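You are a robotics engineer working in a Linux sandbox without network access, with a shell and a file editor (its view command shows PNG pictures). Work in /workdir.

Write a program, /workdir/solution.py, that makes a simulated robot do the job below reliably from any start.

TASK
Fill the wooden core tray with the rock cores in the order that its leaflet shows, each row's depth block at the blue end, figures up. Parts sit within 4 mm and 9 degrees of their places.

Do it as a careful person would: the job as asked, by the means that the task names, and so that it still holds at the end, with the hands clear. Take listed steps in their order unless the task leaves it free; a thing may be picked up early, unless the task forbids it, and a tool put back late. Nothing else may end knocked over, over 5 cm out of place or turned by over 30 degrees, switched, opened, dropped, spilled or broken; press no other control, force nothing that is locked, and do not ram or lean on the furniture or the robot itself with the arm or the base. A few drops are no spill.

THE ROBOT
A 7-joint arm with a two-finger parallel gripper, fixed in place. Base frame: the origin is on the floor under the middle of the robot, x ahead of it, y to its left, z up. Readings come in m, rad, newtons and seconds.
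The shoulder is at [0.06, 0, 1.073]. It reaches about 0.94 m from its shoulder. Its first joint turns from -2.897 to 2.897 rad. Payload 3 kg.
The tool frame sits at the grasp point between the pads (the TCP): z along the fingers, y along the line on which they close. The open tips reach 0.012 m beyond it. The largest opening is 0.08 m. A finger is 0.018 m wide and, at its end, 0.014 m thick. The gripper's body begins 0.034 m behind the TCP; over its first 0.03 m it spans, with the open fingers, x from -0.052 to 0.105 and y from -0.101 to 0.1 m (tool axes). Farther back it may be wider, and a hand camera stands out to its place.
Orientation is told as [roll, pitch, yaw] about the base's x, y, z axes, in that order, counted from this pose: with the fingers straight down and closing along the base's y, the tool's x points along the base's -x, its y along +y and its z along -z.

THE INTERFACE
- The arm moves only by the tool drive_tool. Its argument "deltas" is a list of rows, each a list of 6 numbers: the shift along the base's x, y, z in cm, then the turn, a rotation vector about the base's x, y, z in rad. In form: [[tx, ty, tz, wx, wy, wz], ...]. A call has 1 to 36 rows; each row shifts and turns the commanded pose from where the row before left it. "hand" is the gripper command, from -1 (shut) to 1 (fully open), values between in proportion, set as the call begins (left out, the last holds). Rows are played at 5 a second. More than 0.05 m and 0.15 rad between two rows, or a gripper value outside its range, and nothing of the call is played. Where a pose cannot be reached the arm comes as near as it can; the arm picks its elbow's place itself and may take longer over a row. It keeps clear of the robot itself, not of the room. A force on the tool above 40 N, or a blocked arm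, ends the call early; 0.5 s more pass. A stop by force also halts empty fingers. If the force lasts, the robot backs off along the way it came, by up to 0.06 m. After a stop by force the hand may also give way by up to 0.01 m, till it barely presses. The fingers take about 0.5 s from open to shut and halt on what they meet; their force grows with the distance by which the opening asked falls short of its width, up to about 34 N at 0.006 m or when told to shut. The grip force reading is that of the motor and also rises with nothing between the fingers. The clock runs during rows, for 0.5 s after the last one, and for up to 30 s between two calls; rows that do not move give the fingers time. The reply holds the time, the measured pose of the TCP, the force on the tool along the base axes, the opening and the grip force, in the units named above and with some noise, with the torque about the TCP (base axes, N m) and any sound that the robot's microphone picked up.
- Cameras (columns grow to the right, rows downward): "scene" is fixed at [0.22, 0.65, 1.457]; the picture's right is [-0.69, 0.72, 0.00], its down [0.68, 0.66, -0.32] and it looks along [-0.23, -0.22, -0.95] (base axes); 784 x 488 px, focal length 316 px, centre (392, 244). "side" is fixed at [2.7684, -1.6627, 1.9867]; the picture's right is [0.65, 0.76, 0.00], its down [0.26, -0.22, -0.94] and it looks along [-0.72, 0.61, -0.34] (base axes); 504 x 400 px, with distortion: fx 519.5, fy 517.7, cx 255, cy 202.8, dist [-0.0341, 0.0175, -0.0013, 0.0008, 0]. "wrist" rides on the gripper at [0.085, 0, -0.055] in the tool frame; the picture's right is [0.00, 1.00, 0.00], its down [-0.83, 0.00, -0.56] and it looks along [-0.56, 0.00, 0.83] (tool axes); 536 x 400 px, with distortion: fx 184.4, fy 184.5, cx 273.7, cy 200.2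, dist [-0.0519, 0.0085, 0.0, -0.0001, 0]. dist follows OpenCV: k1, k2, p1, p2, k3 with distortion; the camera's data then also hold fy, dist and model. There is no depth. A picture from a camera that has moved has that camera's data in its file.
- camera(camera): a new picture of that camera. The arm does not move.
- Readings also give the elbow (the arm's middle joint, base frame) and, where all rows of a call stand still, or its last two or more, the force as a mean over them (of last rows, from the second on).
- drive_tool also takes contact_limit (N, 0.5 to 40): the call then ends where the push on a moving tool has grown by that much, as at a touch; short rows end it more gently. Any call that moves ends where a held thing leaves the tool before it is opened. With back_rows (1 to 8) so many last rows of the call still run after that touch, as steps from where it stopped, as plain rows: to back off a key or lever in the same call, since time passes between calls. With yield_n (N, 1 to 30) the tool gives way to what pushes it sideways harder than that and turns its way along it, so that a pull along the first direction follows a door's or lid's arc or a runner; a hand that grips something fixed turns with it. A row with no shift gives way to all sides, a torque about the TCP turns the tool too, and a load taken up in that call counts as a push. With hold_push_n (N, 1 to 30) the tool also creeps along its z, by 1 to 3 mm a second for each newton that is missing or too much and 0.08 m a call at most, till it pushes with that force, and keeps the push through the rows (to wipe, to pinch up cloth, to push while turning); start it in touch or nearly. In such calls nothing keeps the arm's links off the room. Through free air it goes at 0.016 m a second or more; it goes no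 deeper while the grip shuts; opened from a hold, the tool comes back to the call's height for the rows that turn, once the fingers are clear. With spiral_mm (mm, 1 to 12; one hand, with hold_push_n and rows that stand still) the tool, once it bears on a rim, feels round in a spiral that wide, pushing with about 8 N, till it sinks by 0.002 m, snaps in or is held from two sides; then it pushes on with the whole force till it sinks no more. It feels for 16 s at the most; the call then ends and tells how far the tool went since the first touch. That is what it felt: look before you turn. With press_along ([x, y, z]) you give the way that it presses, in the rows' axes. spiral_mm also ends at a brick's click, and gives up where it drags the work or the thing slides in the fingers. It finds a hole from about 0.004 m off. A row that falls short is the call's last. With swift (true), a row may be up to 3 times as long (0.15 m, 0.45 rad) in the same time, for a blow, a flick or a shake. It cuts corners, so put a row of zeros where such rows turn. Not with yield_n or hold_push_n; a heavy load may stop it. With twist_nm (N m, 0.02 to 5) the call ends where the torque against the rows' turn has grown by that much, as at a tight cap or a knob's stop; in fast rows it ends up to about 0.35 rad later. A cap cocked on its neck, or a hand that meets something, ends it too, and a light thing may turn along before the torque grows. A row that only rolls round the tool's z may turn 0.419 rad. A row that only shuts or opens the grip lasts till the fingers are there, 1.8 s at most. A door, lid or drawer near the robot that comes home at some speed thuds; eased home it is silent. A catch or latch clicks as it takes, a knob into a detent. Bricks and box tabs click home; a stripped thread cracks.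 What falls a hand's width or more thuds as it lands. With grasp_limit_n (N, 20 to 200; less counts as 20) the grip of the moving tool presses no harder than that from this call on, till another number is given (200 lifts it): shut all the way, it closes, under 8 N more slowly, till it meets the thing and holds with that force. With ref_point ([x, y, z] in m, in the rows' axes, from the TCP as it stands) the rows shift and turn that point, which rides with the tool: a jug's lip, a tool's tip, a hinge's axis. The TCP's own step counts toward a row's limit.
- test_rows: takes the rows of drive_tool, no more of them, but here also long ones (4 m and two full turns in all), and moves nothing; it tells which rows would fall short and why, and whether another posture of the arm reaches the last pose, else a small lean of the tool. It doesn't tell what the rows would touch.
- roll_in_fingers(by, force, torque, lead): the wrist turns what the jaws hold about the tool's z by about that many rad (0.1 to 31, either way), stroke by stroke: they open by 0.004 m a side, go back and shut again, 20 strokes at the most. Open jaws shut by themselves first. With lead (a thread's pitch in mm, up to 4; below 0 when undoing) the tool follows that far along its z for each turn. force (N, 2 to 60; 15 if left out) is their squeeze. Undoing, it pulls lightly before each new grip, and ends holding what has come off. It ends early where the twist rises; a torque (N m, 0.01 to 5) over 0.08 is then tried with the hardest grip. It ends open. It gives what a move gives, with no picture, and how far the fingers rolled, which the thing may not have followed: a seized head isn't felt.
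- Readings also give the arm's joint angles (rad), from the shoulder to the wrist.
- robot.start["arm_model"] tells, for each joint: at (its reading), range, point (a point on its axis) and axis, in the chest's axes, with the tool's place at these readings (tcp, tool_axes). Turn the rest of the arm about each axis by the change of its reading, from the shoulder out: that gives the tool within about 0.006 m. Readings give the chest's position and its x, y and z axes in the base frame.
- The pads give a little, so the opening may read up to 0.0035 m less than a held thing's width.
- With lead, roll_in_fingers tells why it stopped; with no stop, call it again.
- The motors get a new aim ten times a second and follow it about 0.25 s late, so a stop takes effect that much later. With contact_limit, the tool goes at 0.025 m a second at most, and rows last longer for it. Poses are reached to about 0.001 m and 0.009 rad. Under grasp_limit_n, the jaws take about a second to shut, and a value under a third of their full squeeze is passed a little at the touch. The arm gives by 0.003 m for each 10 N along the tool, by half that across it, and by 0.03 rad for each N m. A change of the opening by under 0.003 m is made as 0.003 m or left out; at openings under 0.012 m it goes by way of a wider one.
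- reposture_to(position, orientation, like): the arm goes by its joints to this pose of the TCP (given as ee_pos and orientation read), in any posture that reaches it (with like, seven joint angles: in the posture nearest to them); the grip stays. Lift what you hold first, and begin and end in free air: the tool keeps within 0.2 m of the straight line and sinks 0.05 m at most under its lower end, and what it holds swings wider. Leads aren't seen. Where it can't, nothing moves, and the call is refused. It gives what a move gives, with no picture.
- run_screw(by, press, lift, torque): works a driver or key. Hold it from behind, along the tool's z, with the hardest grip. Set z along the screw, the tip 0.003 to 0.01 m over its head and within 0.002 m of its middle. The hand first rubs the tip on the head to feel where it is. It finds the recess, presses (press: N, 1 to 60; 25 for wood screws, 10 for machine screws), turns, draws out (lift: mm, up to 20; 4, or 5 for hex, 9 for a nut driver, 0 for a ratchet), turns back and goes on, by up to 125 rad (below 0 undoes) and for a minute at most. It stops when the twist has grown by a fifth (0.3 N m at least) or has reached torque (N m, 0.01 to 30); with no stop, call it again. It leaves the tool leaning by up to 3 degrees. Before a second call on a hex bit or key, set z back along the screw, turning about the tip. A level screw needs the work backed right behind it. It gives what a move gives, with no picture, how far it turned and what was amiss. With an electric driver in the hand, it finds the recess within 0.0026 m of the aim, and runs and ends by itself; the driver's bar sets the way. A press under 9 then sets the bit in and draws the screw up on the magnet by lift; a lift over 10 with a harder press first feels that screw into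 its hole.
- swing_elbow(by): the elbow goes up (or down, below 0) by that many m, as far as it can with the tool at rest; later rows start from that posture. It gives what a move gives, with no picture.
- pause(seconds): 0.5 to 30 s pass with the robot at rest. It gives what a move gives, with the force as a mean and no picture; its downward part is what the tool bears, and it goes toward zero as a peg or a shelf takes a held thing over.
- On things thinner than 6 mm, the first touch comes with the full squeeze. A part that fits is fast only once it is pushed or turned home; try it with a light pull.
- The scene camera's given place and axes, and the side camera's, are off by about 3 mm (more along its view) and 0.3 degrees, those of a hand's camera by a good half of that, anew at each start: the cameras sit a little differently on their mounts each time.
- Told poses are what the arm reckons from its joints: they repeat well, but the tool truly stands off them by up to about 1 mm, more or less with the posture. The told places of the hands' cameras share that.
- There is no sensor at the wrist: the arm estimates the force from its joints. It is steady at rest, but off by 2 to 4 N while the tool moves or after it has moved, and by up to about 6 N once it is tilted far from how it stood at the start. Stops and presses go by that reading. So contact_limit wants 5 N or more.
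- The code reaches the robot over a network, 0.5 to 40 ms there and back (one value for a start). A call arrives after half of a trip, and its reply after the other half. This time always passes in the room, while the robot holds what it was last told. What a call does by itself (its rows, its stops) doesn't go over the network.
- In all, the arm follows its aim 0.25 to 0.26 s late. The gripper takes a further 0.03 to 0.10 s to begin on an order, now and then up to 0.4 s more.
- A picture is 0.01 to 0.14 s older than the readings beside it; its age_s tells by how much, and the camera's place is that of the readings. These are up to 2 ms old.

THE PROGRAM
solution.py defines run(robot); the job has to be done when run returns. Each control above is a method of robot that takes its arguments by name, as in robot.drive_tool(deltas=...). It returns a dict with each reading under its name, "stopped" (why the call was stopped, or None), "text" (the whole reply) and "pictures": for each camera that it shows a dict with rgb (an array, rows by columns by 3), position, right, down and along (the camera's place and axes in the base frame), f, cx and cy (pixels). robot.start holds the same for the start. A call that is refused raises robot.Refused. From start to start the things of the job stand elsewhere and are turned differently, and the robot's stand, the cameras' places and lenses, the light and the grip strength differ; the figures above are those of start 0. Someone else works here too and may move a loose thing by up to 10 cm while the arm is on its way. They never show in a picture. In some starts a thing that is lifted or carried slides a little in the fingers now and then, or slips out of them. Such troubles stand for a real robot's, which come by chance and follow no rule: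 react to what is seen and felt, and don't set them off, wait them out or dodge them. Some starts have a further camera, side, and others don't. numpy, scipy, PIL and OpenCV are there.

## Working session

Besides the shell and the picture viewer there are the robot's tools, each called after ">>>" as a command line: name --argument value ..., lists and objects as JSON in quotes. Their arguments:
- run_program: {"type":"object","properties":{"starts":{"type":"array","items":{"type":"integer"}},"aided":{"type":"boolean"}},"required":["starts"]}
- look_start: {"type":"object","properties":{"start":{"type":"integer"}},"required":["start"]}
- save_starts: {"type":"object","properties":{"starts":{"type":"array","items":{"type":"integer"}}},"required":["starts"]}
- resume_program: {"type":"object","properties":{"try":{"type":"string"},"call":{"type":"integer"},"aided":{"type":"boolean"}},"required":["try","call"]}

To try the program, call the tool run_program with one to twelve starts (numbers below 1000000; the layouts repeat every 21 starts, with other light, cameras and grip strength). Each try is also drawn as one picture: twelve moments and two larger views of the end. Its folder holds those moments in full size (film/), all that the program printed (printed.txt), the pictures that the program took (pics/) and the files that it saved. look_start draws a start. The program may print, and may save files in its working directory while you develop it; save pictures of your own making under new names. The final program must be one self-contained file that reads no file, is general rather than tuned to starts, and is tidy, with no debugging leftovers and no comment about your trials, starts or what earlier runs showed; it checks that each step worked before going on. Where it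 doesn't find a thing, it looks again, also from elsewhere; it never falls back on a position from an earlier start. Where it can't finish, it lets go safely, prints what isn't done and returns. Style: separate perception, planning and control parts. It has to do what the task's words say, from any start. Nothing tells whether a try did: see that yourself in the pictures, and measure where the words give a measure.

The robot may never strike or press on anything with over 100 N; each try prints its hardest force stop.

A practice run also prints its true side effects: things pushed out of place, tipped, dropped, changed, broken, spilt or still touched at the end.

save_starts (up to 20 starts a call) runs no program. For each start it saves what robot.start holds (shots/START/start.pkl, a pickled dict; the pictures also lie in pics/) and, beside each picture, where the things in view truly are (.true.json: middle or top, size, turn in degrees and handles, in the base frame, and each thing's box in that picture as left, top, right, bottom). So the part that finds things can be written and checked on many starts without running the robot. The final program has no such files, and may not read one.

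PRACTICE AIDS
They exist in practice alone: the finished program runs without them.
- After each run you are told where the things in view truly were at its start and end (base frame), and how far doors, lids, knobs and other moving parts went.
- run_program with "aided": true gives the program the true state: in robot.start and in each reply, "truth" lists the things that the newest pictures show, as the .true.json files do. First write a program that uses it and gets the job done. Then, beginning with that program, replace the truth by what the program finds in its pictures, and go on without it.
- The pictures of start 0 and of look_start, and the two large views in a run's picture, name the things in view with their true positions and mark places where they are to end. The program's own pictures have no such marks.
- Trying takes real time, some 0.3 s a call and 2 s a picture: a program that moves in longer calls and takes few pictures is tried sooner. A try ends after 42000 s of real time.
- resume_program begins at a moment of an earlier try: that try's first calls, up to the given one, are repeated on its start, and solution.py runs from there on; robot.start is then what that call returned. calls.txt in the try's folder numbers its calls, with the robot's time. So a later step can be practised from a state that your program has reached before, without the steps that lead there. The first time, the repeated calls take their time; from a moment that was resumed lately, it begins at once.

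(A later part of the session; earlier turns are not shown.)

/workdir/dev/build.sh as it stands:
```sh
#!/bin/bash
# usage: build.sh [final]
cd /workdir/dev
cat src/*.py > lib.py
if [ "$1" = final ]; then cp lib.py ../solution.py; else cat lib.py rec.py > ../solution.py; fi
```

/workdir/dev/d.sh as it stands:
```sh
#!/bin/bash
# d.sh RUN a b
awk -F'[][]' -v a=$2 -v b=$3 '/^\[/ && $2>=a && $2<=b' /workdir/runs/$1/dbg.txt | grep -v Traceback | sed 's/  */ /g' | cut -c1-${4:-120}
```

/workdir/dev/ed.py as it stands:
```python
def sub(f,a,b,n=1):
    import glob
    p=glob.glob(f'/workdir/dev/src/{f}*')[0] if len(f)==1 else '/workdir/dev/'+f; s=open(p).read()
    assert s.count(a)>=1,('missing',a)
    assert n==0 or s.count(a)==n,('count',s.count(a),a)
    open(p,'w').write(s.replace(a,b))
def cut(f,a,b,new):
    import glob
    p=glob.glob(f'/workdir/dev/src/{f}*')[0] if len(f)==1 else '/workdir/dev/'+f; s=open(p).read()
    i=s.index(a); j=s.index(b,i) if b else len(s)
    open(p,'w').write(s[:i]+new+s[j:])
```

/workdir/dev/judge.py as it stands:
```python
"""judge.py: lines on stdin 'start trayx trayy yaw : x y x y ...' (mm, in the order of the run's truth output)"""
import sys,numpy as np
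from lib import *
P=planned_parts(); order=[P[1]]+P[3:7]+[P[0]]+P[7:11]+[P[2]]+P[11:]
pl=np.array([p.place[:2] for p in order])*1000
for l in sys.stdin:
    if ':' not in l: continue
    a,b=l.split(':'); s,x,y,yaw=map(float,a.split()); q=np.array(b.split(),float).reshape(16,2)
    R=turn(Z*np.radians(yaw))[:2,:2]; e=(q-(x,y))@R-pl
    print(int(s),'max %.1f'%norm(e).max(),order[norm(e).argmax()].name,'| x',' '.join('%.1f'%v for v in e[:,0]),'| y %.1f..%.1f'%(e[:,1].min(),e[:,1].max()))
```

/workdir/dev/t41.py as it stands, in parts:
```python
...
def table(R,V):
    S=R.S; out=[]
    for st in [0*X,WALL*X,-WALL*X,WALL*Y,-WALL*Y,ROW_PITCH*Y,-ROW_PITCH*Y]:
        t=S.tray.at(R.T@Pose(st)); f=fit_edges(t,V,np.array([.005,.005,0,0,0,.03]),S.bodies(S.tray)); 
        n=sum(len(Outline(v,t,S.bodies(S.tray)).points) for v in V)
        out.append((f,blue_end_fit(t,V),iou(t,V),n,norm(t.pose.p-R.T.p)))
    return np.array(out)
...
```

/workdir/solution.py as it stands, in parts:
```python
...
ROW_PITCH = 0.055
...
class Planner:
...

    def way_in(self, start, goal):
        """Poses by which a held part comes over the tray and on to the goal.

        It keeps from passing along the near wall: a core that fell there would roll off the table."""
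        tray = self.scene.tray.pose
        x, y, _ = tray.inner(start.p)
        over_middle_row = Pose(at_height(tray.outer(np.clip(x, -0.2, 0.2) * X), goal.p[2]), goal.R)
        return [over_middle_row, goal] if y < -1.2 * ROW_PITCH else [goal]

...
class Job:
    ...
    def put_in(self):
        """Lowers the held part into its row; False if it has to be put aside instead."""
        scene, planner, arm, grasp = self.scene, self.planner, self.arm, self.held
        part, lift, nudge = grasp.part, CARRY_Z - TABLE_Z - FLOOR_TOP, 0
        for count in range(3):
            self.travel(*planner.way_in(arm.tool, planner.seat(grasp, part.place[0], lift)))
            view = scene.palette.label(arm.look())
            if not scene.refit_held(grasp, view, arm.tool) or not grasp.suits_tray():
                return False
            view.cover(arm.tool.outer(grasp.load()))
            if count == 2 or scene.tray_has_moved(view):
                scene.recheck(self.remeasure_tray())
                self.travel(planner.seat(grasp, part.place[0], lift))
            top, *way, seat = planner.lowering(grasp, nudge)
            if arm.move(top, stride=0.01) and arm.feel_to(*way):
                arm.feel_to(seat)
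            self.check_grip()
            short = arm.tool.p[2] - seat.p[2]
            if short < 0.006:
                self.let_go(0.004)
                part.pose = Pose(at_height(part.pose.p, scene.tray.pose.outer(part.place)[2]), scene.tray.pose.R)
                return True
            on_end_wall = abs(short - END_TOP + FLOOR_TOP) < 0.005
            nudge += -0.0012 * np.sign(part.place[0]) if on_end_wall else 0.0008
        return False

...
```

>>> run_program --starts '[210,208,76,40,214,215]'

```text
start 210: the program ran to its end; ended at 671 s after 383 calls; force stops 0; side effects: none; picture: runs/033_start210/film.png
truly, at the start (base frame, m): red depth block middle [0.337, 0.353, 0.759], turned -112.0 degrees; long sandstone core middle [0.088, 0.739, 0.766], turned -59.0 degrees; short sandstone core middle [0.666, 0.11, 0.766], turned -30.0 degrees; medium sandstone core middle [0.264, 0.716, 0.766], turned -59.0 degrees; medium limestone core middle [0.204, 0.68, 0.766], turned -59.0 degrees; yellow depth block middle [0.204, 0.387, 0.759], turned 42.0 degrees; short limestone core middle [0.12, 0.477, 0.758], turned 137.0 degrees; long limestone core middle [0.7, 0.17, 0.766], turned -30.0 degrees; short schist core middle [0.148, 0.775, 0.766], turned -59.0 degrees; long schist core middle [0.382, 0.283, 0.758], turned -1.0 degrees; white depth block middle [0.288, 0.379, 0.759], turned -18.0 degrees; long basalt core middle [0.739, 0.38, 0.758], turned 159.0 degrees; short basalt core middle [0.222, 0.479, 0.758], turned -150.0 degrees; short granite core middle [0.605, 0.225, 0.766], turned -30.0 degrees; long granite core middle [0.027, 0.703, 0.766], turned -59.0 degrees; gneiss core middle [0.208, 0.81, 0.766],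 turned -59.0 degrees
truly, at the end (base frame, m): red depth block middle [0.355, 0.622, 0.774], turned -134.0 degrees; long sandstone core middle [0.397, 0.581, 0.773], turned -45.0 degrees; short sandstone core middle [0.445, 0.533, 0.773], turned -45.0 degrees; medium sandstone core middle [0.482, 0.496, 0.773], turned -45.0 degrees; medium limestone core middle [0.533, 0.446, 0.773], turned -45.0 degrees; yellow depth block middle [0.316, 0.582, 0.774], turned 45.0 degrees; short limestone core middle [0.34, 0.558, 0.773], turned 135.0 degrees; long limestone core middle [0.391, 0.507, 0.773], turned -45.0 degrees; short schist core middle [0.444, 0.456, 0.773], turned -45.0 degrees; long schist core middle [0.49, 0.409, 0.773], turned -45.0 degrees; white depth block middle [0.275, 0.543, 0.774], turned 44.0 degrees; long basalt core middle [0.307, 0.511, 0.773], turned 136.0 degrees; short basalt core middle [0.346, 0.473, 0.773], turned 135.0 degrees; short granite core middle [0.375, 0.444, 0.773], turned -45.0 degrees; long granite core middle [0.416, 0.403, 0.773], turned -45.0 degrees; gneiss core middle [0.46, 0.358, 0.773], turned -45.0 degrees
Setback: the red depth block left the fingers.
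Setback: the red depth block left the fingers.
All depth blocks and cores are in their places.

start 208: the program ran to its end; ended at 603 s after 352 calls; force stops 0; side effects: none; picture: runs/033_start208/film.png
truly, at the start (base frame, m): red depth block middle [0.548, -0.001, 0.759], turned 89.0 degrees; long sandstone core middle [0.609, 0.422, 0.766], turned -84.0 degrees; short sandstone core middle [0.476, -0.218, 0.758], turned -86.0 degrees; medium sandstone core middle [0.76, 0.326, 0.766], turned -84.0 degrees; medium limestone core middle [0.69, 0.319, 0.766], turned -84.0 degrees; yellow depth block middle [0.559, 0.056, 0.759], turned -164.0 degrees; short limestone core middle [0.462, 0.306, 0.758], turned -124.0 degrees; long limestone core middle [0.668, -0.317, 0.766], turned -93.0 degrees; short schist core middle [0.679, 0.429, 0.766], turned -84.0 degrees; long schist core middle [0.493, -0.086, 0.758], turned 57.0 degrees; white depth block middle [0.492, 0.132, 0.759], turned -137.0 degrees; long basalt core middle [0.745, -0.211, 0.766], turned -93.0 degrees; short basalt core middle [0.581, 0.327, 0.766], turned -85.0 degrees; short granite core middle [0.675, -0.207, 0.766], turned -93.0 degrees; long granite core middle [0.54, 0.415, 0.766], turned -84.0 degrees; gneiss core middle [0.8, 0.493, 0.762], turned -170.0 degrees
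truly, at the end (base frame, m): red depth block middle [0.739, 0.189, 0.774], turned 179.0 degrees; long sandstone core middle [0.74, 0.13, 0.773], turned -90.0 degrees; short sandstone core middle [0.741, 0.062, 0.773], turned -90.0 degrees; medium sandstone core middle [0.741, 0.009, 0.773], turned -90.0 degrees; medium limestone core middle [0.742, -0.061, 0.773], turned -90.0 degrees; yellow depth block middle [0.684, 0.188, 0.774], turned 179.0 degrees; short limestone core middle [0.684, 0.155, 0.773], turned -90.0 degrees; long limestone core middle [0.685, 0.083, 0.773], turned -90.0 degrees; short schist core middle [0.685, 0.007, 0.773], turned -90.0 degrees; long schist core middle [0.686, -0.058, 0.773], turned 90.0 degrees; white depth block middle [0.628, 0.189, 0.774], turned 180.0 degrees; long basalt core middle [0.629, 0.144, 0.773], turned -90.0 degrees; short basalt core middle [0.629, 0.089, 0.773], turned -89.0 degrees; short granite core middle [0.63, 0.048, 0.773], turned -90.0 degrees; long granite core middle [0.629, -0.009, 0.773], turned -90.0 degrees; gneiss core middle [0.63, -0.071, 0.773], turned 90.0 degrees
All depth blocks and cores are in their places.

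start 76: the program ran to its end; ended at 568 s after 314 calls; force stops 0; side effects: none; picture: runs/033_start76/film.png
truly, at the start (base frame, m): red depth block middle [0.29, 0.262, 0.759], turned -139.0 degrees; long sandstone core middle [0.056, 0.731, 0.766], turned -55.0 degrees; short sandstone core middle [0.437, 0.039, 0.758], turned 171.0 degrees; medium sandstone core middle [0.234, 0.721, 0.766], turned -55.0 degrees; medium limestone core middle [0.177, 0.681, 0.766], turned -55.0 degrees; yellow depth block middle [0.239, 0.319, 0.759], turned -14.0 degrees; short limestone core middle [0.031, 0.546, 0.762], turned -132.0 degrees; long limestone core middle [0.612, 0.136, 0.766], turned -68.0 degrees; short schist core middle [0.114, 0.771, 0.766], turned -55.0 degrees; long schist core middle [0.369, 0.165, 0.758], turned -91.0 degrees; white depth block middle [0.341, 0.212, 0.759], turned 84.0 degrees; long basalt core middle [0.635, 0.265, 0.766], turned -68.0 degrees; short basalt core middle [0.083, 0.387, 0.758], turned -169.0 degrees; short granite core middle [0.57, 0.238, 0.766], turned -68.0 degrees; long granite core middle [-0.001, 0.691, 0.766], turned -55.0 degrees; gneiss core middle [0.171, 0.812, 0.766], turned -55.0 degrees
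truly, at the end (base frame, m): red depth block middle [0.283, 0.55, 0.774], turned -135.0 degrees; long sandstone core middle [0.325, 0.511, 0.773], turned -45.0 degrees; short sandstone core middle [0.374, 0.463, 0.773], turned -45.0 degrees; medium sandstone core middle [0.412, 0.424, 0.773], turned -45.0 degrees; medium limestone core middle [0.462, 0.375, 0.773], turned -45.0 degrees; yellow depth block middle [0.245, 0.512, 0.774], turned 46.0 degrees; short limestone core middle [0.268, 0.487, 0.773], turned 135.0 degrees; long limestone core middle [0.321, 0.436, 0.773], turned -45.0 degrees; short schist core middle [0.373, 0.384, 0.773], turned -45.0 degrees; long schist core middle [0.419, 0.337, 0.773], turned -45.0 degrees; white depth block middle [0.205, 0.472, 0.774], turned -135.0 degrees; long basalt core middle [0.236, 0.441, 0.773], turned -45.0 degrees; short basalt core middle [0.275, 0.401, 0.773], turned 135.0 degrees; short granite core middle [0.304, 0.373, 0.773], turned -45.0 degrees; long granite core middle [0.345, 0.332, 0.773], turned -45.0 degrees; gneiss core middle [0.389, 0.286, 0.773], turned -45.0 degrees
All depth blocks and cores are in their places.

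start 40: the program ran to its end; ended at 602 s after 351 calls; force stops 0; side effects: none; picture: runs/033_start40/film.png
truly, at the start (base frame, m): red depth block middle [0.548, -0.001, 0.759], turned 89.0 degrees; long sandstone core middle [0.609, 0.422, 0.766], turned -84.0 degrees; short sandstone core middle [0.476, -0.217, 0.758], turned -86.0 degrees; medium sandstone core middle [0.76, 0.327, 0.766], turned -84.0 degrees; medium limestone core middle [0.69, 0.32, 0.766], turned -84.0 degrees; yellow depth block middle [0.559, 0.056, 0.759], turned -164.0 degrees; short limestone core middle [0.462, 0.306, 0.758], turned -124.0 degrees; long limestone core middle [0.669, -0.317, 0.766], turned -93.0 degrees; short schist core middle [0.679, 0.429, 0.766], turned -84.0 degrees; long schist core middle [0.493, -0.086, 0.758], turned 57.0 degrees; white depth block middle [0.491, 0.132, 0.759], turned -137.0 degrees; long basalt core middle [0.745, -0.211, 0.766], turned -93.0 degrees; short basalt core middle [0.581, 0.327, 0.766], turned -85.0 degrees; short granite core middle [0.675, -0.207, 0.766], turned -93.0 degrees; long granite core middle [0.539, 0.415, 0.766], turned -84.0 degrees; gneiss core middle [0.799, 0.493, 0.762], turned -170.0 degrees
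truly, at the end (base frame, m): red depth block middle [0.741, 0.19, 0.774], turned 179.0 degrees; long sandstone core middle [0.741, 0.132, 0.773], turned -90.0 degrees; short sandstone core middle [0.741, 0.063, 0.773], turned -90.0 degrees; medium sandstone core middle [0.741, 0.011, 0.773], turned -90.0 degrees; medium limestone core middle [0.742, -0.061, 0.773], turned -90.0 degrees; yellow depth block middle [0.685, 0.188, 0.774], turned 180.0 degrees; short limestone core middle [0.685, 0.155, 0.773], turned -90.0 degrees; long limestone core middle [0.685, 0.081, 0.773], turned -90.0 degrees; short schist core middle [0.685, 0.008, 0.773], turned -90.0 degrees; long schist core middle [0.685, -0.057, 0.773], turned 90.0 degrees; white depth block middle [0.629, 0.189, 0.774], turned -179.0 degrees; long basalt core middle [0.629, 0.145, 0.773], turned -90.0 degrees; short basalt core middle [0.629, 0.09, 0.773], turned -90.0 degrees; short granite core middle [0.629, 0.049, 0.773], turned -89.0 degrees; long granite core middle [0.628, -0.008, 0.773], turned -90.0 degrees; gneiss core middle [0.629, -0.072, 0.773], turned 90.0 degrees
All depth blocks and cores are in their places.

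start 214: the program ran to its end; ended at 642 s after 362 calls; force stops 0; side effects: none; picture: runs/033_start214/film.png
truly, at the start (base frame, m): red depth block middle [0.54, 0.06, 0.759], turned -135.0 degrees; long sandstone core middle [0.333, 0.426, 0.766], turned -44.0 degrees; short sandstone core middle [0.734, -0.119, 0.758], turned -109.0 degrees; medium sandstone core middle [0.514, 0.524, 0.762], turned -171.0 degrees; medium limestone core middle [0.461, 0.4, 0.766], turned -44.0 degrees; yellow depth block middle [0.466, 0.117, 0.759], turned 59.0 degrees; short limestone core middle [0.321, 0.274, 0.763], turned -131.0 degrees; long limestone core middle [0.913, -0.05, 0.766], turned -67.0 degrees; short schist core middle [0.248, 0.486, 0.758], turned 25.0 degrees; long schist core middle [0.61, 0.005, 0.758], turned 137.0 degrees; white depth block middle [0.494, 0.183, 0.759], turned 109.0 degrees; long basalt core middle [0.934, 0.079, 0.766], turned -67.0 degrees; short basalt core middle [0.413, 0.35, 0.766], turned -44.0 degrees; short granite core middle [0.87, 0.051, 0.766], turned -67.0 degrees; long granite core middle [0.285, 0.375, 0.766], turned -44.0 degrees; gneiss core middle [0.476, 0.687, 0.758], turned -40.0 degrees
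truly, at the end (base frame, m): red depth block middle [0.603, 0.374, 0.774], turned -136.0 degrees; long sandstone core middle [0.644, 0.335, 0.773], turned -45.0 degrees; short sandstone core middle [0.693, 0.286, 0.773], turned -45.0 degrees; medium sandstone core middle [0.729, 0.247, 0.773], turned 136.0 degrees; medium limestone core middle [0.781, 0.197, 0.773], turned -45.0 degrees; yellow depth block middle [0.562, 0.335, 0.774], turned 46.0 degrees; short limestone core middle [0.586, 0.313, 0.773], turned 136.0 degrees; long limestone core middle [0.641, 0.26, 0.773], turned -45.0 degrees; short schist core middle [0.691, 0.207, 0.773], turned -44.0 degrees; long schist core middle [0.738, 0.161, 0.773], turned 135.0 degrees; white depth block middle [0.524, 0.295, 0.774], turned -134.0 degrees; long basalt core middle [0.556, 0.266, 0.773], turned -45.0 degrees; short basalt core middle [0.595, 0.225, 0.773], turned -45.0 degrees; short granite core middle [0.623, 0.195, 0.773], turned -45.0 degrees; long granite core middle [0.664, 0.156, 0.773], turned -45.0 degrees; gneiss core middle [0.707, 0.11, 0.773], turned -45.0 degrees
Setback: the 48 mm limestone core left the fingers.
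Setback: the 40 mm basalt core left the fingers.
All depth blocks and cores are in their places.

start 215: the program ran to its end; ended at 585 s after 332 calls; force stops 0; side effects: none; picture: runs/033_start215/film.png
truly, at the start (base frame, m): red depth block middle [0.319, -0.274, 0.759], turned 146.0 degrees; long sandstone core middle [0.762, -0.036, 0.766], turned -129.0 degrees; short sandstone core middle [0.156, -0.426, 0.758], turned 19.0 degrees; medium sandstone core middle [0.803, -0.209, 0.766], turned -129.0 degrees; medium limestone core middle [0.748, -0.166, 0.766], turned -129.0 degrees; yellow depth block middle [0.384, -0.176, 0.759], turned 61.0 degrees; short limestone core middle [0.546, 0.018, 0.758], turned 71.0 degrees; long limestone core middle [0.196, -0.66, 0.766], turned -124.0 degrees; short schist core middle [0.816, -0.079, 0.766], turned -129.0 degrees; long schist core middle [0.228, -0.309, 0.758], turned 113.0 degrees; white depth block middle [0.39, -0.262, 0.759], turned 27.0 degrees; long basalt core middle [0.316, -0.609, 0.766], turned -124.0 degrees; short basalt core middle [0.693, -0.122, 0.766], turned -129.0 degrees; short granite core middle [0.281, -0.368, 0.758], turned 58.0 degrees; long granite core middle [0.629, 0.076, 0.758], turned -155.0 degrees; gneiss core middle [0.871, -0.123, 0.766], turned -129.0 degrees
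truly, at the end (base frame, m): red depth block middle [0.623, -0.283, 0.774], turned 135.0 degrees; long sandstone core middle [0.581, -0.325, 0.773], turned -136.0 degrees; short sandstone core middle [0.532, -0.374, 0.773], turned 44.0 degrees; medium sandstone core middle [0.493, -0.412, 0.773], turned -135.0 degrees; medium limestone core middle [0.445, -0.461, 0.773], turned -135.0 degrees; short limestone core middle [0.558, -0.269, 0.773], turned 45.0 degrees; long limestone core middle [0.507, -0.32, 0.773], turned -135.0 degrees; short schist core middle [0.454, -0.372, 0.773], turned -135.0 degrees; long schist core middle [0.408, -0.418, 0.773], turned -135.0 degrees; white depth block middle [0.543, -0.205, 0.774], turned -45.0 degrees; long basalt core middle [0.511, -0.236, 0.773], turned -135.0 degrees; short basalt core middle [0.473, -0.275, 0.773], turned -135.0 degrees; short granite core middle [0.444, -0.304, 0.773], turned 45.0 degrees; long granite core middle [0.403, -0.343, 0.773], turned -135.0 degrees; gneiss core middle [0.357, -0.389, 0.773], turned -135.0 degrees; wooden core tray middle [0.484, -0.343, 0.76], turned -135.0 degrees
All depth blocks and cores are in their places.
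```

```bash
cd /workdir/dev && ./build.sh final && cp ../solution.py final_034.py; python3 rep.py 033; python3 slips.py 033; python3 judge.py <<'E'
210 413.7 484.4 -45 : 355 622 397 581 445 533 482 496 533 446 316 582 340 558 391 507 444 456 490 409 275 543 307 511 346 473 375 444 416 403 460 358
208 685 50 -90 : 739 189 740 130 741 62 741 9 742 -61 684 188 684 155 685 83 685 7 686 -58 628 189 629 144 629 89 630 48 629 -9 630 -71
76 343 413.7 -45 : 283 550 325 511 374 463 412 424 462 375 245 512 268 487 321 436 373 384 419 337 205 472 236 441 275 401 304 373 345 332 389 286
40 685 50 -90 : 741 190 741 132 741 63 741 11 742 -61 685 188 685 155 685 81 685 8 685 -57 629 189 629 145 629 90 629 49 628 -8 629 -72
214 661.2 236.9 -45 : 603 374 644 335 693 286 729 247 781 197 562 335 586 313 641 260 691 207 738 161 524 295 556 266 595 225 623 195 664 156 707 110
215 484.4 -343 -135 : 623 -283 581 -325 532 -374 493 -412 445 -461 nan nan 558 -269 507 -320 454 -372 408 -418 543 -205 511 -236 473 -275 444 -304 403 -343 357 -389
E
cat tops.py; python3 tops.py 207:585:-50:-90 209:413.7:413.7:-45 211:343:413.7:-45 212:343:484.4:-45 213:635:50:-90 210:413.7:484.4:-45 208:685:50:-90 76:343:413.7:-45 40:685:50:-90 214:661.2:236.9:-45 215:484.4:-343:-135
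```

```text
== 033_start76 [314] cpu 49.062
   seen x -0.3 -0.4 0.8 -0.0 0.1 -0.2 -0.8 0.6 -0.5 -0.1 -0.6 0.9 0.3 -0.9 0.5 -0.3 max xy 2.1
== 033_start215 [332] cpu 51.7504
   [256] PICKED gran40 tilt 0 w [40.0, 54.0, 40.0] grip [0.1, 0.0, 4.8] twist 0.5 direct False
   [257] ASIDE gran40 [0.2287, -0.1175, 0.0238]
   seen x 1.0 -0.7 0.4 -0.1 0.1 0.5 -1.1 0.6 -1.2 -0.7 -1.3 0.6 0.0 -0.6 -1.0 -0.3 max xy 2.3
== 033_start208 [352] cpu 51.193
   [37] PICKED yell tilt 0 w [18.0, 32.0, 18.3] grip [-3.2, -0.0, 11.1] twist 0.2 direct False
   [38] ASIDE yell [-0.0392, -0.1478, 0.0307]
   [41]   short row 14 the force on the tool  [1.0, 0.3, 0.4]
   [311] PICKED gnei52 tilt 39 w [36.0, 50.0, 35.9] grip [3.9, -0.0, 15.0] twist 2.4 direct False
   [312] ASIDE gnei52 [-0.4605, -0.1553, 0.0327]
   seen x 0.9 0.6 0.7 0.6 0.9 -0.6 -1.2 -0.2 -1.2 0.8 -0.4 0.8 0.7 -0.0 0.1 -1.5 max xy 1.9
== 033_start40 [351] cpu 52.0266
   [35] PICKED yell tilt 0 w [18.0, 32.0, 18.0] grip [-2.9, -0.0, 12.1] twist 0.2 direct False
   [36] ASIDE yell [-0.0393, -0.1479, 0.0312]
   [60]   short row 5 the force on the tool  [-0.1, 0.2, 4.2]
   [309] PICKED gnei52 tilt 40 w [36.0, 50.0, 35.6] grip [4.2, -0.0, 14.9] twist 2.4 direct False
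   [310] ASIDE gnei52 [-0.4604, -0.1567, 0.0319]
   seen x 1.0 -0.9 0.6 -0.0 -0.7 -1.9 -1.3 0.9 -0.5 -0.0 -1.2 1.0 0.4 -0.1 -0.4 -1.0 max xy 2.0
== 033_start214 [362] cpu 60.7308
   [156]   short row 17 the held thing left th [-51.9, 53.0, -0.5]
   [156] SETBACK the 48 mm limestone core left the fingers
   [238] PICKED basa68 tilt 30 w [68.0, 80.0, 68.1] grip [-3.0, -0.0, 9.8] twist 0.5 direct False
   [239] ASIDE basa68 [0.25, -0.1297, 0.028]
   [276]   short row 8 the held thing left th [-78.8, 151.0, -1.1]
   [276] SETBACK the 40 mm basalt core left the fingers
   seen x -0.6 0.3 1.5 -0.1 -0.2 -1.5 -0.4 -1.7 0.6 -0.8 -1.0 1.0 1.4 0.9 -0.0 -0.9 max xy 2.3
== 033_start210 [383] cpu 70.5729
   [54]   short row 16 the held thing left th [48.1, -91.7, -0.2]
   [54] SETBACK the red depth block left the fingers
   [75] PICKED red tilt 0 w [38.0, 52.0, 36.1] grip [-3.1, -0.0, 8.3] twist 2.9 direct False
   [76] ASIDE red [0.2211, -0.126, 0.0172]
   [77]   short row 5 the held thing left th [-33.3, 170.6, -0.1]
   [77] SETBACK the red depth block left the fingers
   [133]   short row 5 the force on the tool  [1.3, -1.5, 19.9]
   [138]   short row 5 the force on the tool  [1.2, -0.4, 17.0]
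   [234] SLID
   seen x 0.6 -0.0 -0.1 0.8 -0.4 -1.5 -1.2 0.2 -1.8 -0.7 -1.2 1.1 0.1 -0.5 0.4 -0.9 max xy 2.1
033_start210 54 red at [-0.037  0.024  0.095] row 16 / 24 v [-8.  3. -0.] axis [1. 0.] -> [[0.034, -0.003, 0.024]]
033_start210 77 red at [ 0.077 -0.029  0.081] row 5 / 16 v [ 7. -5.  0.] axis [0.4 0.9] -> [[0.059, 0.006, 0.036]]
033_start214 156 lime48 at [-0.178  0.     0.088] row 17 / 23 v [6. 0. 0.] axis [1. 0.] -> [[-0.194, 0.044, 0.026]]
033_start214 276 basa40 at [-0.202 -0.004  0.087] row 8 / 21 v [ 3.  5. -0.] axis [1. 0.] -> [[-0.214, -0.026, 0.026]]
210 max 2.6 65 mm sandstone core | x 0.5 1.1 -0.2 -2.1 -0.8 1.2 0.5 -1.0 -1.2 -1.1 0.1 0.9 -0.1 -0.5 0.0 -0.5 | y -1.6..2.2
208 max 2.4 72 mm limestone core | x 0.3 1.2 0.0 -1.2 -1.3 1.3 -0.3 -2.0 0.3 -0.3 0.6 1.1 0.7 0.3 -0.1 -1.6 | y -2.0..2.0
76 max 2.8 52 mm gneiss core | x 0.5 -0.4 -0.9 -0.7 -0.8 0.5 -0.2 -0.3 -0.5 -0.4 0.8 0.2 0.6 -0.5 0.0 0.3 | y -2.8..1.8
40 max 3.3 65 mm sandstone core | x -0.7 -0.8 -1.0 -3.2 -1.3 1.3 -0.3 0.0 -0.7 -1.3 0.6 0.1 -0.3 -0.7 -1.1 -0.6 | y -2.0..2.0
214 max 2.4 48 mm limestone core | x 1.2 -0.4 -0.2 -1.4 0.6 -0.2 -2.3 0.4 -0.5 -0.4 1.5 0.2 1.3 0.9 0.0 -0.5 | y -2.3..2.2
215 max nan yellow depth block | x -1.1 0.1 0.3 0.5 -1.0 nan 0.3 -1.2 -0.7 -1.3 0.6 0.7 -0.3 -0.7 -1.6 0.0 | y nan..nan
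"""top views of the filled trays from the last pictures: tops.py RUN:START:x:y:yaw ..."""
import glob,cv2,numpy as np,json,sys
from lib import *
out=[]
for a in sys.argv[1:]:
    s,x,y,yaw=a.split(':'); tray=Pose((float(x)/1e3,float(y)/1e3,.74),turn(Z*np.radians(float(yaw))))
    F=sorted(glob.glob(sorted(glob.glob(f'/workdir/runs/*_start{s}'))[-1]+'/pics/*wrist.png'))[-5:]; V=[]
    for f in F:
        d=json.load(open(f[:-4]+'.json')); d['rgb']=cv2.imread(f); V.append(View(d))
    v=views_of(tray.outer(np.array([-.13,0,.05])),V)[0]
    g=lattice(np.linspace(.1,-.1,180),np.linspace(-.18,.18,324),[.05])[:,[1,0,2]].reshape(180,324,3)
    im=sample(v.rgb,v.project(tray.outer(g)),cv2.INTER_CUBIC).copy(); cv2.putText(im,s,(270,16),0,.6,(255,0,255),2); out.append(im)
while len(out)%4: out.append(0*out[0])
cv2.imwrite('o.png',np.vstack([np.hstack(out[i:i+4]) for i in range(0,len(out),4)]))
```

View /workdir/dev/o.png

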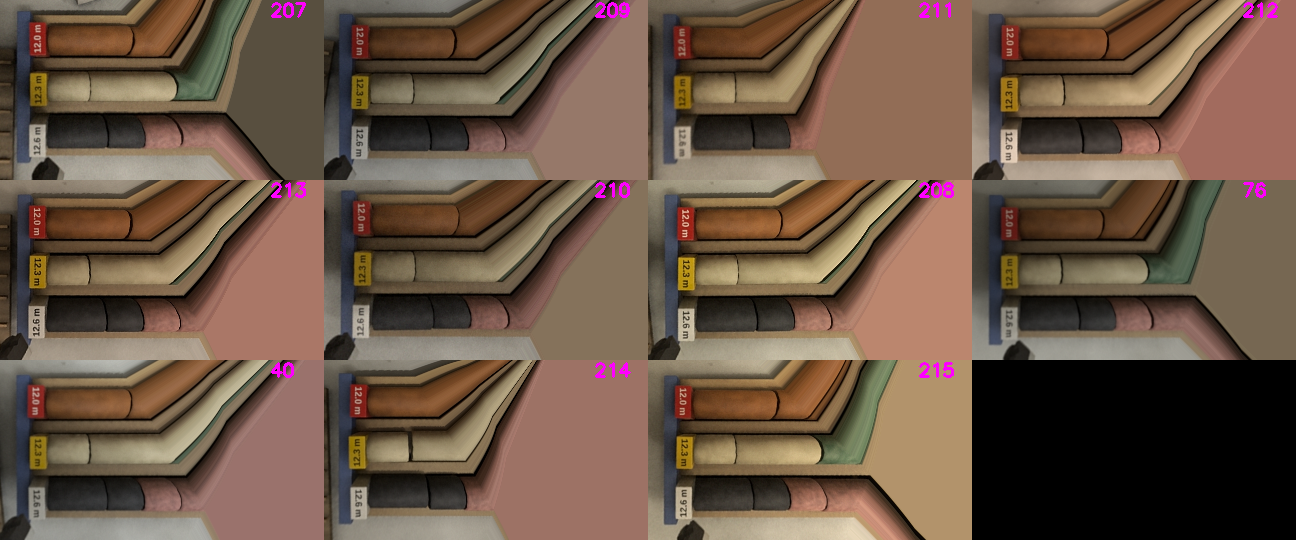

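```bash
cd /workdir/dev && ./d.sh 033_start210 126 152; python3 - <<'E'
from ed import *
sub('i','''    def way_in(self, start, goal):
        """Poses by which a held part comes over the tray and on to the goal.

        It keeps from passing along the near wall: a core that fell there would roll off the table."""''','''    def way_in(self, part, start, goal):
        """Tool poses by which the held part comes to a goal over the tray.

        A core does not pass along the near wall: if it fell there, it would roll off the table."""''')
sub('i',"if y < -1.2 * ROW_PITCH else","if part.is_core and y < -1.2 * ROW_PITCH else")
sub('m',"way_in(arm.tool,","way_in(part, arm.tool,")
E
./build.sh final; cp ../solution.py final_034.py; awk 'length>120' ../solution.py; diff final_030.py ../solution.py; python3 -c "import ast;ast.parse(open('/workdir/solution.py').read())"
```

```text
[128] PICKED sand95 tilt 0 w [36.0, 50.0, 35.7] grip [-0.0, 0.0, 5.9] twist 0.6 direct True
[131] held True [0.9, 0.89, 0.89] [-0.0, 0.0, -0.0] 
[133] short stopped in row 5: the force on the tool changed by as much as was asked; the commanded pose now lies on the 
[136] held True [0.73, 0.62, 0.7] [0.0, 0.0, 0.0] 
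[138] short stopped in row 5: the force on the tool changed by as much as was asked; the commanded pose now lies on the 
[141] held True [0.64, 0.69, 0.93] [0.1, 0.4, 136.0] 
[148] refit_tray 0.9132999777793884 [0.4152, 0.4842, 0.74] -44.9201
[148] confirm yell True 1 [0.37, 0.37] 
[148] confirm red True 1 [0.88, 0.9] 
[148] confirm whit True 1 [0.1, 0.19] 
[148] confirm schi80 True 2 [0.52, 0.46] 
[148] confirm basa40 True 1 [0.5, 0.49] 
30a31
> TABLE_AREA = np.array([(-0.65, -0.255), (0.65, 0.445)])  # corners of the table top round the tray as first found
554,555c555,556
< def blue_end_fit(tray, views):
<     """From 0 to 1, how blue the views show the top of the tray's blue end."""
---
> def blue_on_end(tray, views):
>     """How much blue the views show on the top of the tray's blue end."""
557,558c558
<     blue = np.concatenate([view.likeness("blue", at[view.shows(at)]) for view, at in zip(views, places)])
<     return blue.sum() / max(len(blue), len(BLUE_TOP))
---
>     return sum(view.likeness("blue", at[view.shows(at)]).sum() for view, at in zip(views, places))
875,876c875,877
<         fits = [fit_edges(twin, views, spread, others) + blue_end_fit(twin, views) for twin in twins]
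<         self.move_tray(twins[np.argmax(fits)].pose)
---
>         edges = np.array([fit_edges(twin, views, spread, others) for twin in twins])
>         blue = np.array([blue_on_end(twin, views) for twin in twins])
>         self.move_tray(twins[np.argmax(edges + 1.5 * blue / max(blue.max(), len(BLUE_TOP) / 2))].pose)
952c953,954
<                 best = views_of(spot, views)
---
>                 best, flat = views_of(spot, views), self.table.inner(spot)[:2]
>                 doubt = 0.1 * (len(best) < 2) + 4 * norm(flat - np.clip(flat, *TABLE_AREA))
955c957
<                     trials.append((settle(twin, best, known, self.floor_under) - 0.1 * (len(best) < 2), part, twin))
---
>                     trials.append((settle(twin, best, known, self.floor_under) - doubt, part, twin))
1144c1146
< WORK_AREA = np.array([(-0.56, -0.23), (0.62, 0.42)])  # of the table, in the tray's frame at the start
---
> WORK_AREA = TABLE_AREA + [(0.09, 0.025), (-0.03, -0.025)]
1475a1478,1486
>     def way_in(self, part, start, goal):
>         """Tool poses by which the held part comes to a goal over the tray.
> 
>         A core does not pass along the near wall: if it fell there, it would roll off the table."""
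>         tray = self.scene.tray.pose
>         x, y, _ = tray.inner(start.p)
>         over_middle_row = Pose(at_height(tray.outer(np.clip(x, -0.2, 0.2) * X), goal.p[2]), goal.R)
>         return [over_middle_row, goal] if part.is_core and y < -1.2 * ROW_PITCH else [goal]
> 
1611a1623
> TOLERANCE = (0.0035, np.radians(8))  # of the task, less what a measurement may be off
1656,1657c1668,1670
<     def follow_route(self, goal):
<         stations = self.planner.route(self.arm.tool, goal, self.tool_points())
---
>     def follow_route(self, *goals):
>         stations = [station for leg in itertools.pairwise([self.arm.tool, *goals])
>                     for station in self.planner.route(*leg, self.tool_points())]
1661c1674
<             raise self.setback_at(goal, f"the arm was {self.arm.stopped}")
---
>             raise self.setback_at(goals[-1], f"the arm was {self.arm.stopped}")
1664c1677
<     def travel(self, goal):
---
>     def travel(self, *goals):
1666c1679
<         if not self.follow_route(goal) or self.arm.is_wound_up():
---
>         if not self.follow_route(*goals) or self.arm.is_wound_up():
1669,1670c1682,1683
<             if not self.follow_route(goal):
<                 raise self.setback_at(goal, "the arm fell short")
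---
>             if not self.follow_route(goals[-1]):
>                 raise self.setback_at(goals[-1], "the arm fell short")
1725c1738
<         for shift in (0.02, 0.12, 0.12):
---
>         for _ in range(3):
1727c1740,1741
<             scene.search_tray(views, shift)
---
>             for shift in (0.02, 0.12):
>                 scene.search_tray(views, shift)
1857c1871
<         part, nudge = grasp.part, 0
---
>         part, lift, nudge = grasp.part, CARRY_Z - TABLE_Z - FLOOR_TOP, 0
1859c1873
<             self.travel(planner.seat(grasp, part.place[0], CARRY_Z - TABLE_Z - FLOOR_TOP))
---
>             self.travel(*planner.way_in(part, arm.tool, planner.seat(grasp, part.place[0], lift)))
1866c1880
<                 self.travel(planner.seat(grasp, part.place[0], CARRY_Z - TABLE_Z - FLOOR_TOP))
---
>                 self.travel(planner.seat(grasp, part.place[0], lift))
1971c1985
<     undone = ", ".join(part.name for part in job.scene.undone())
---
>     undone = ", ".join(part.name for part in job.scene.parts if not job.scene.is_seated(part, *TOLERANCE))
```

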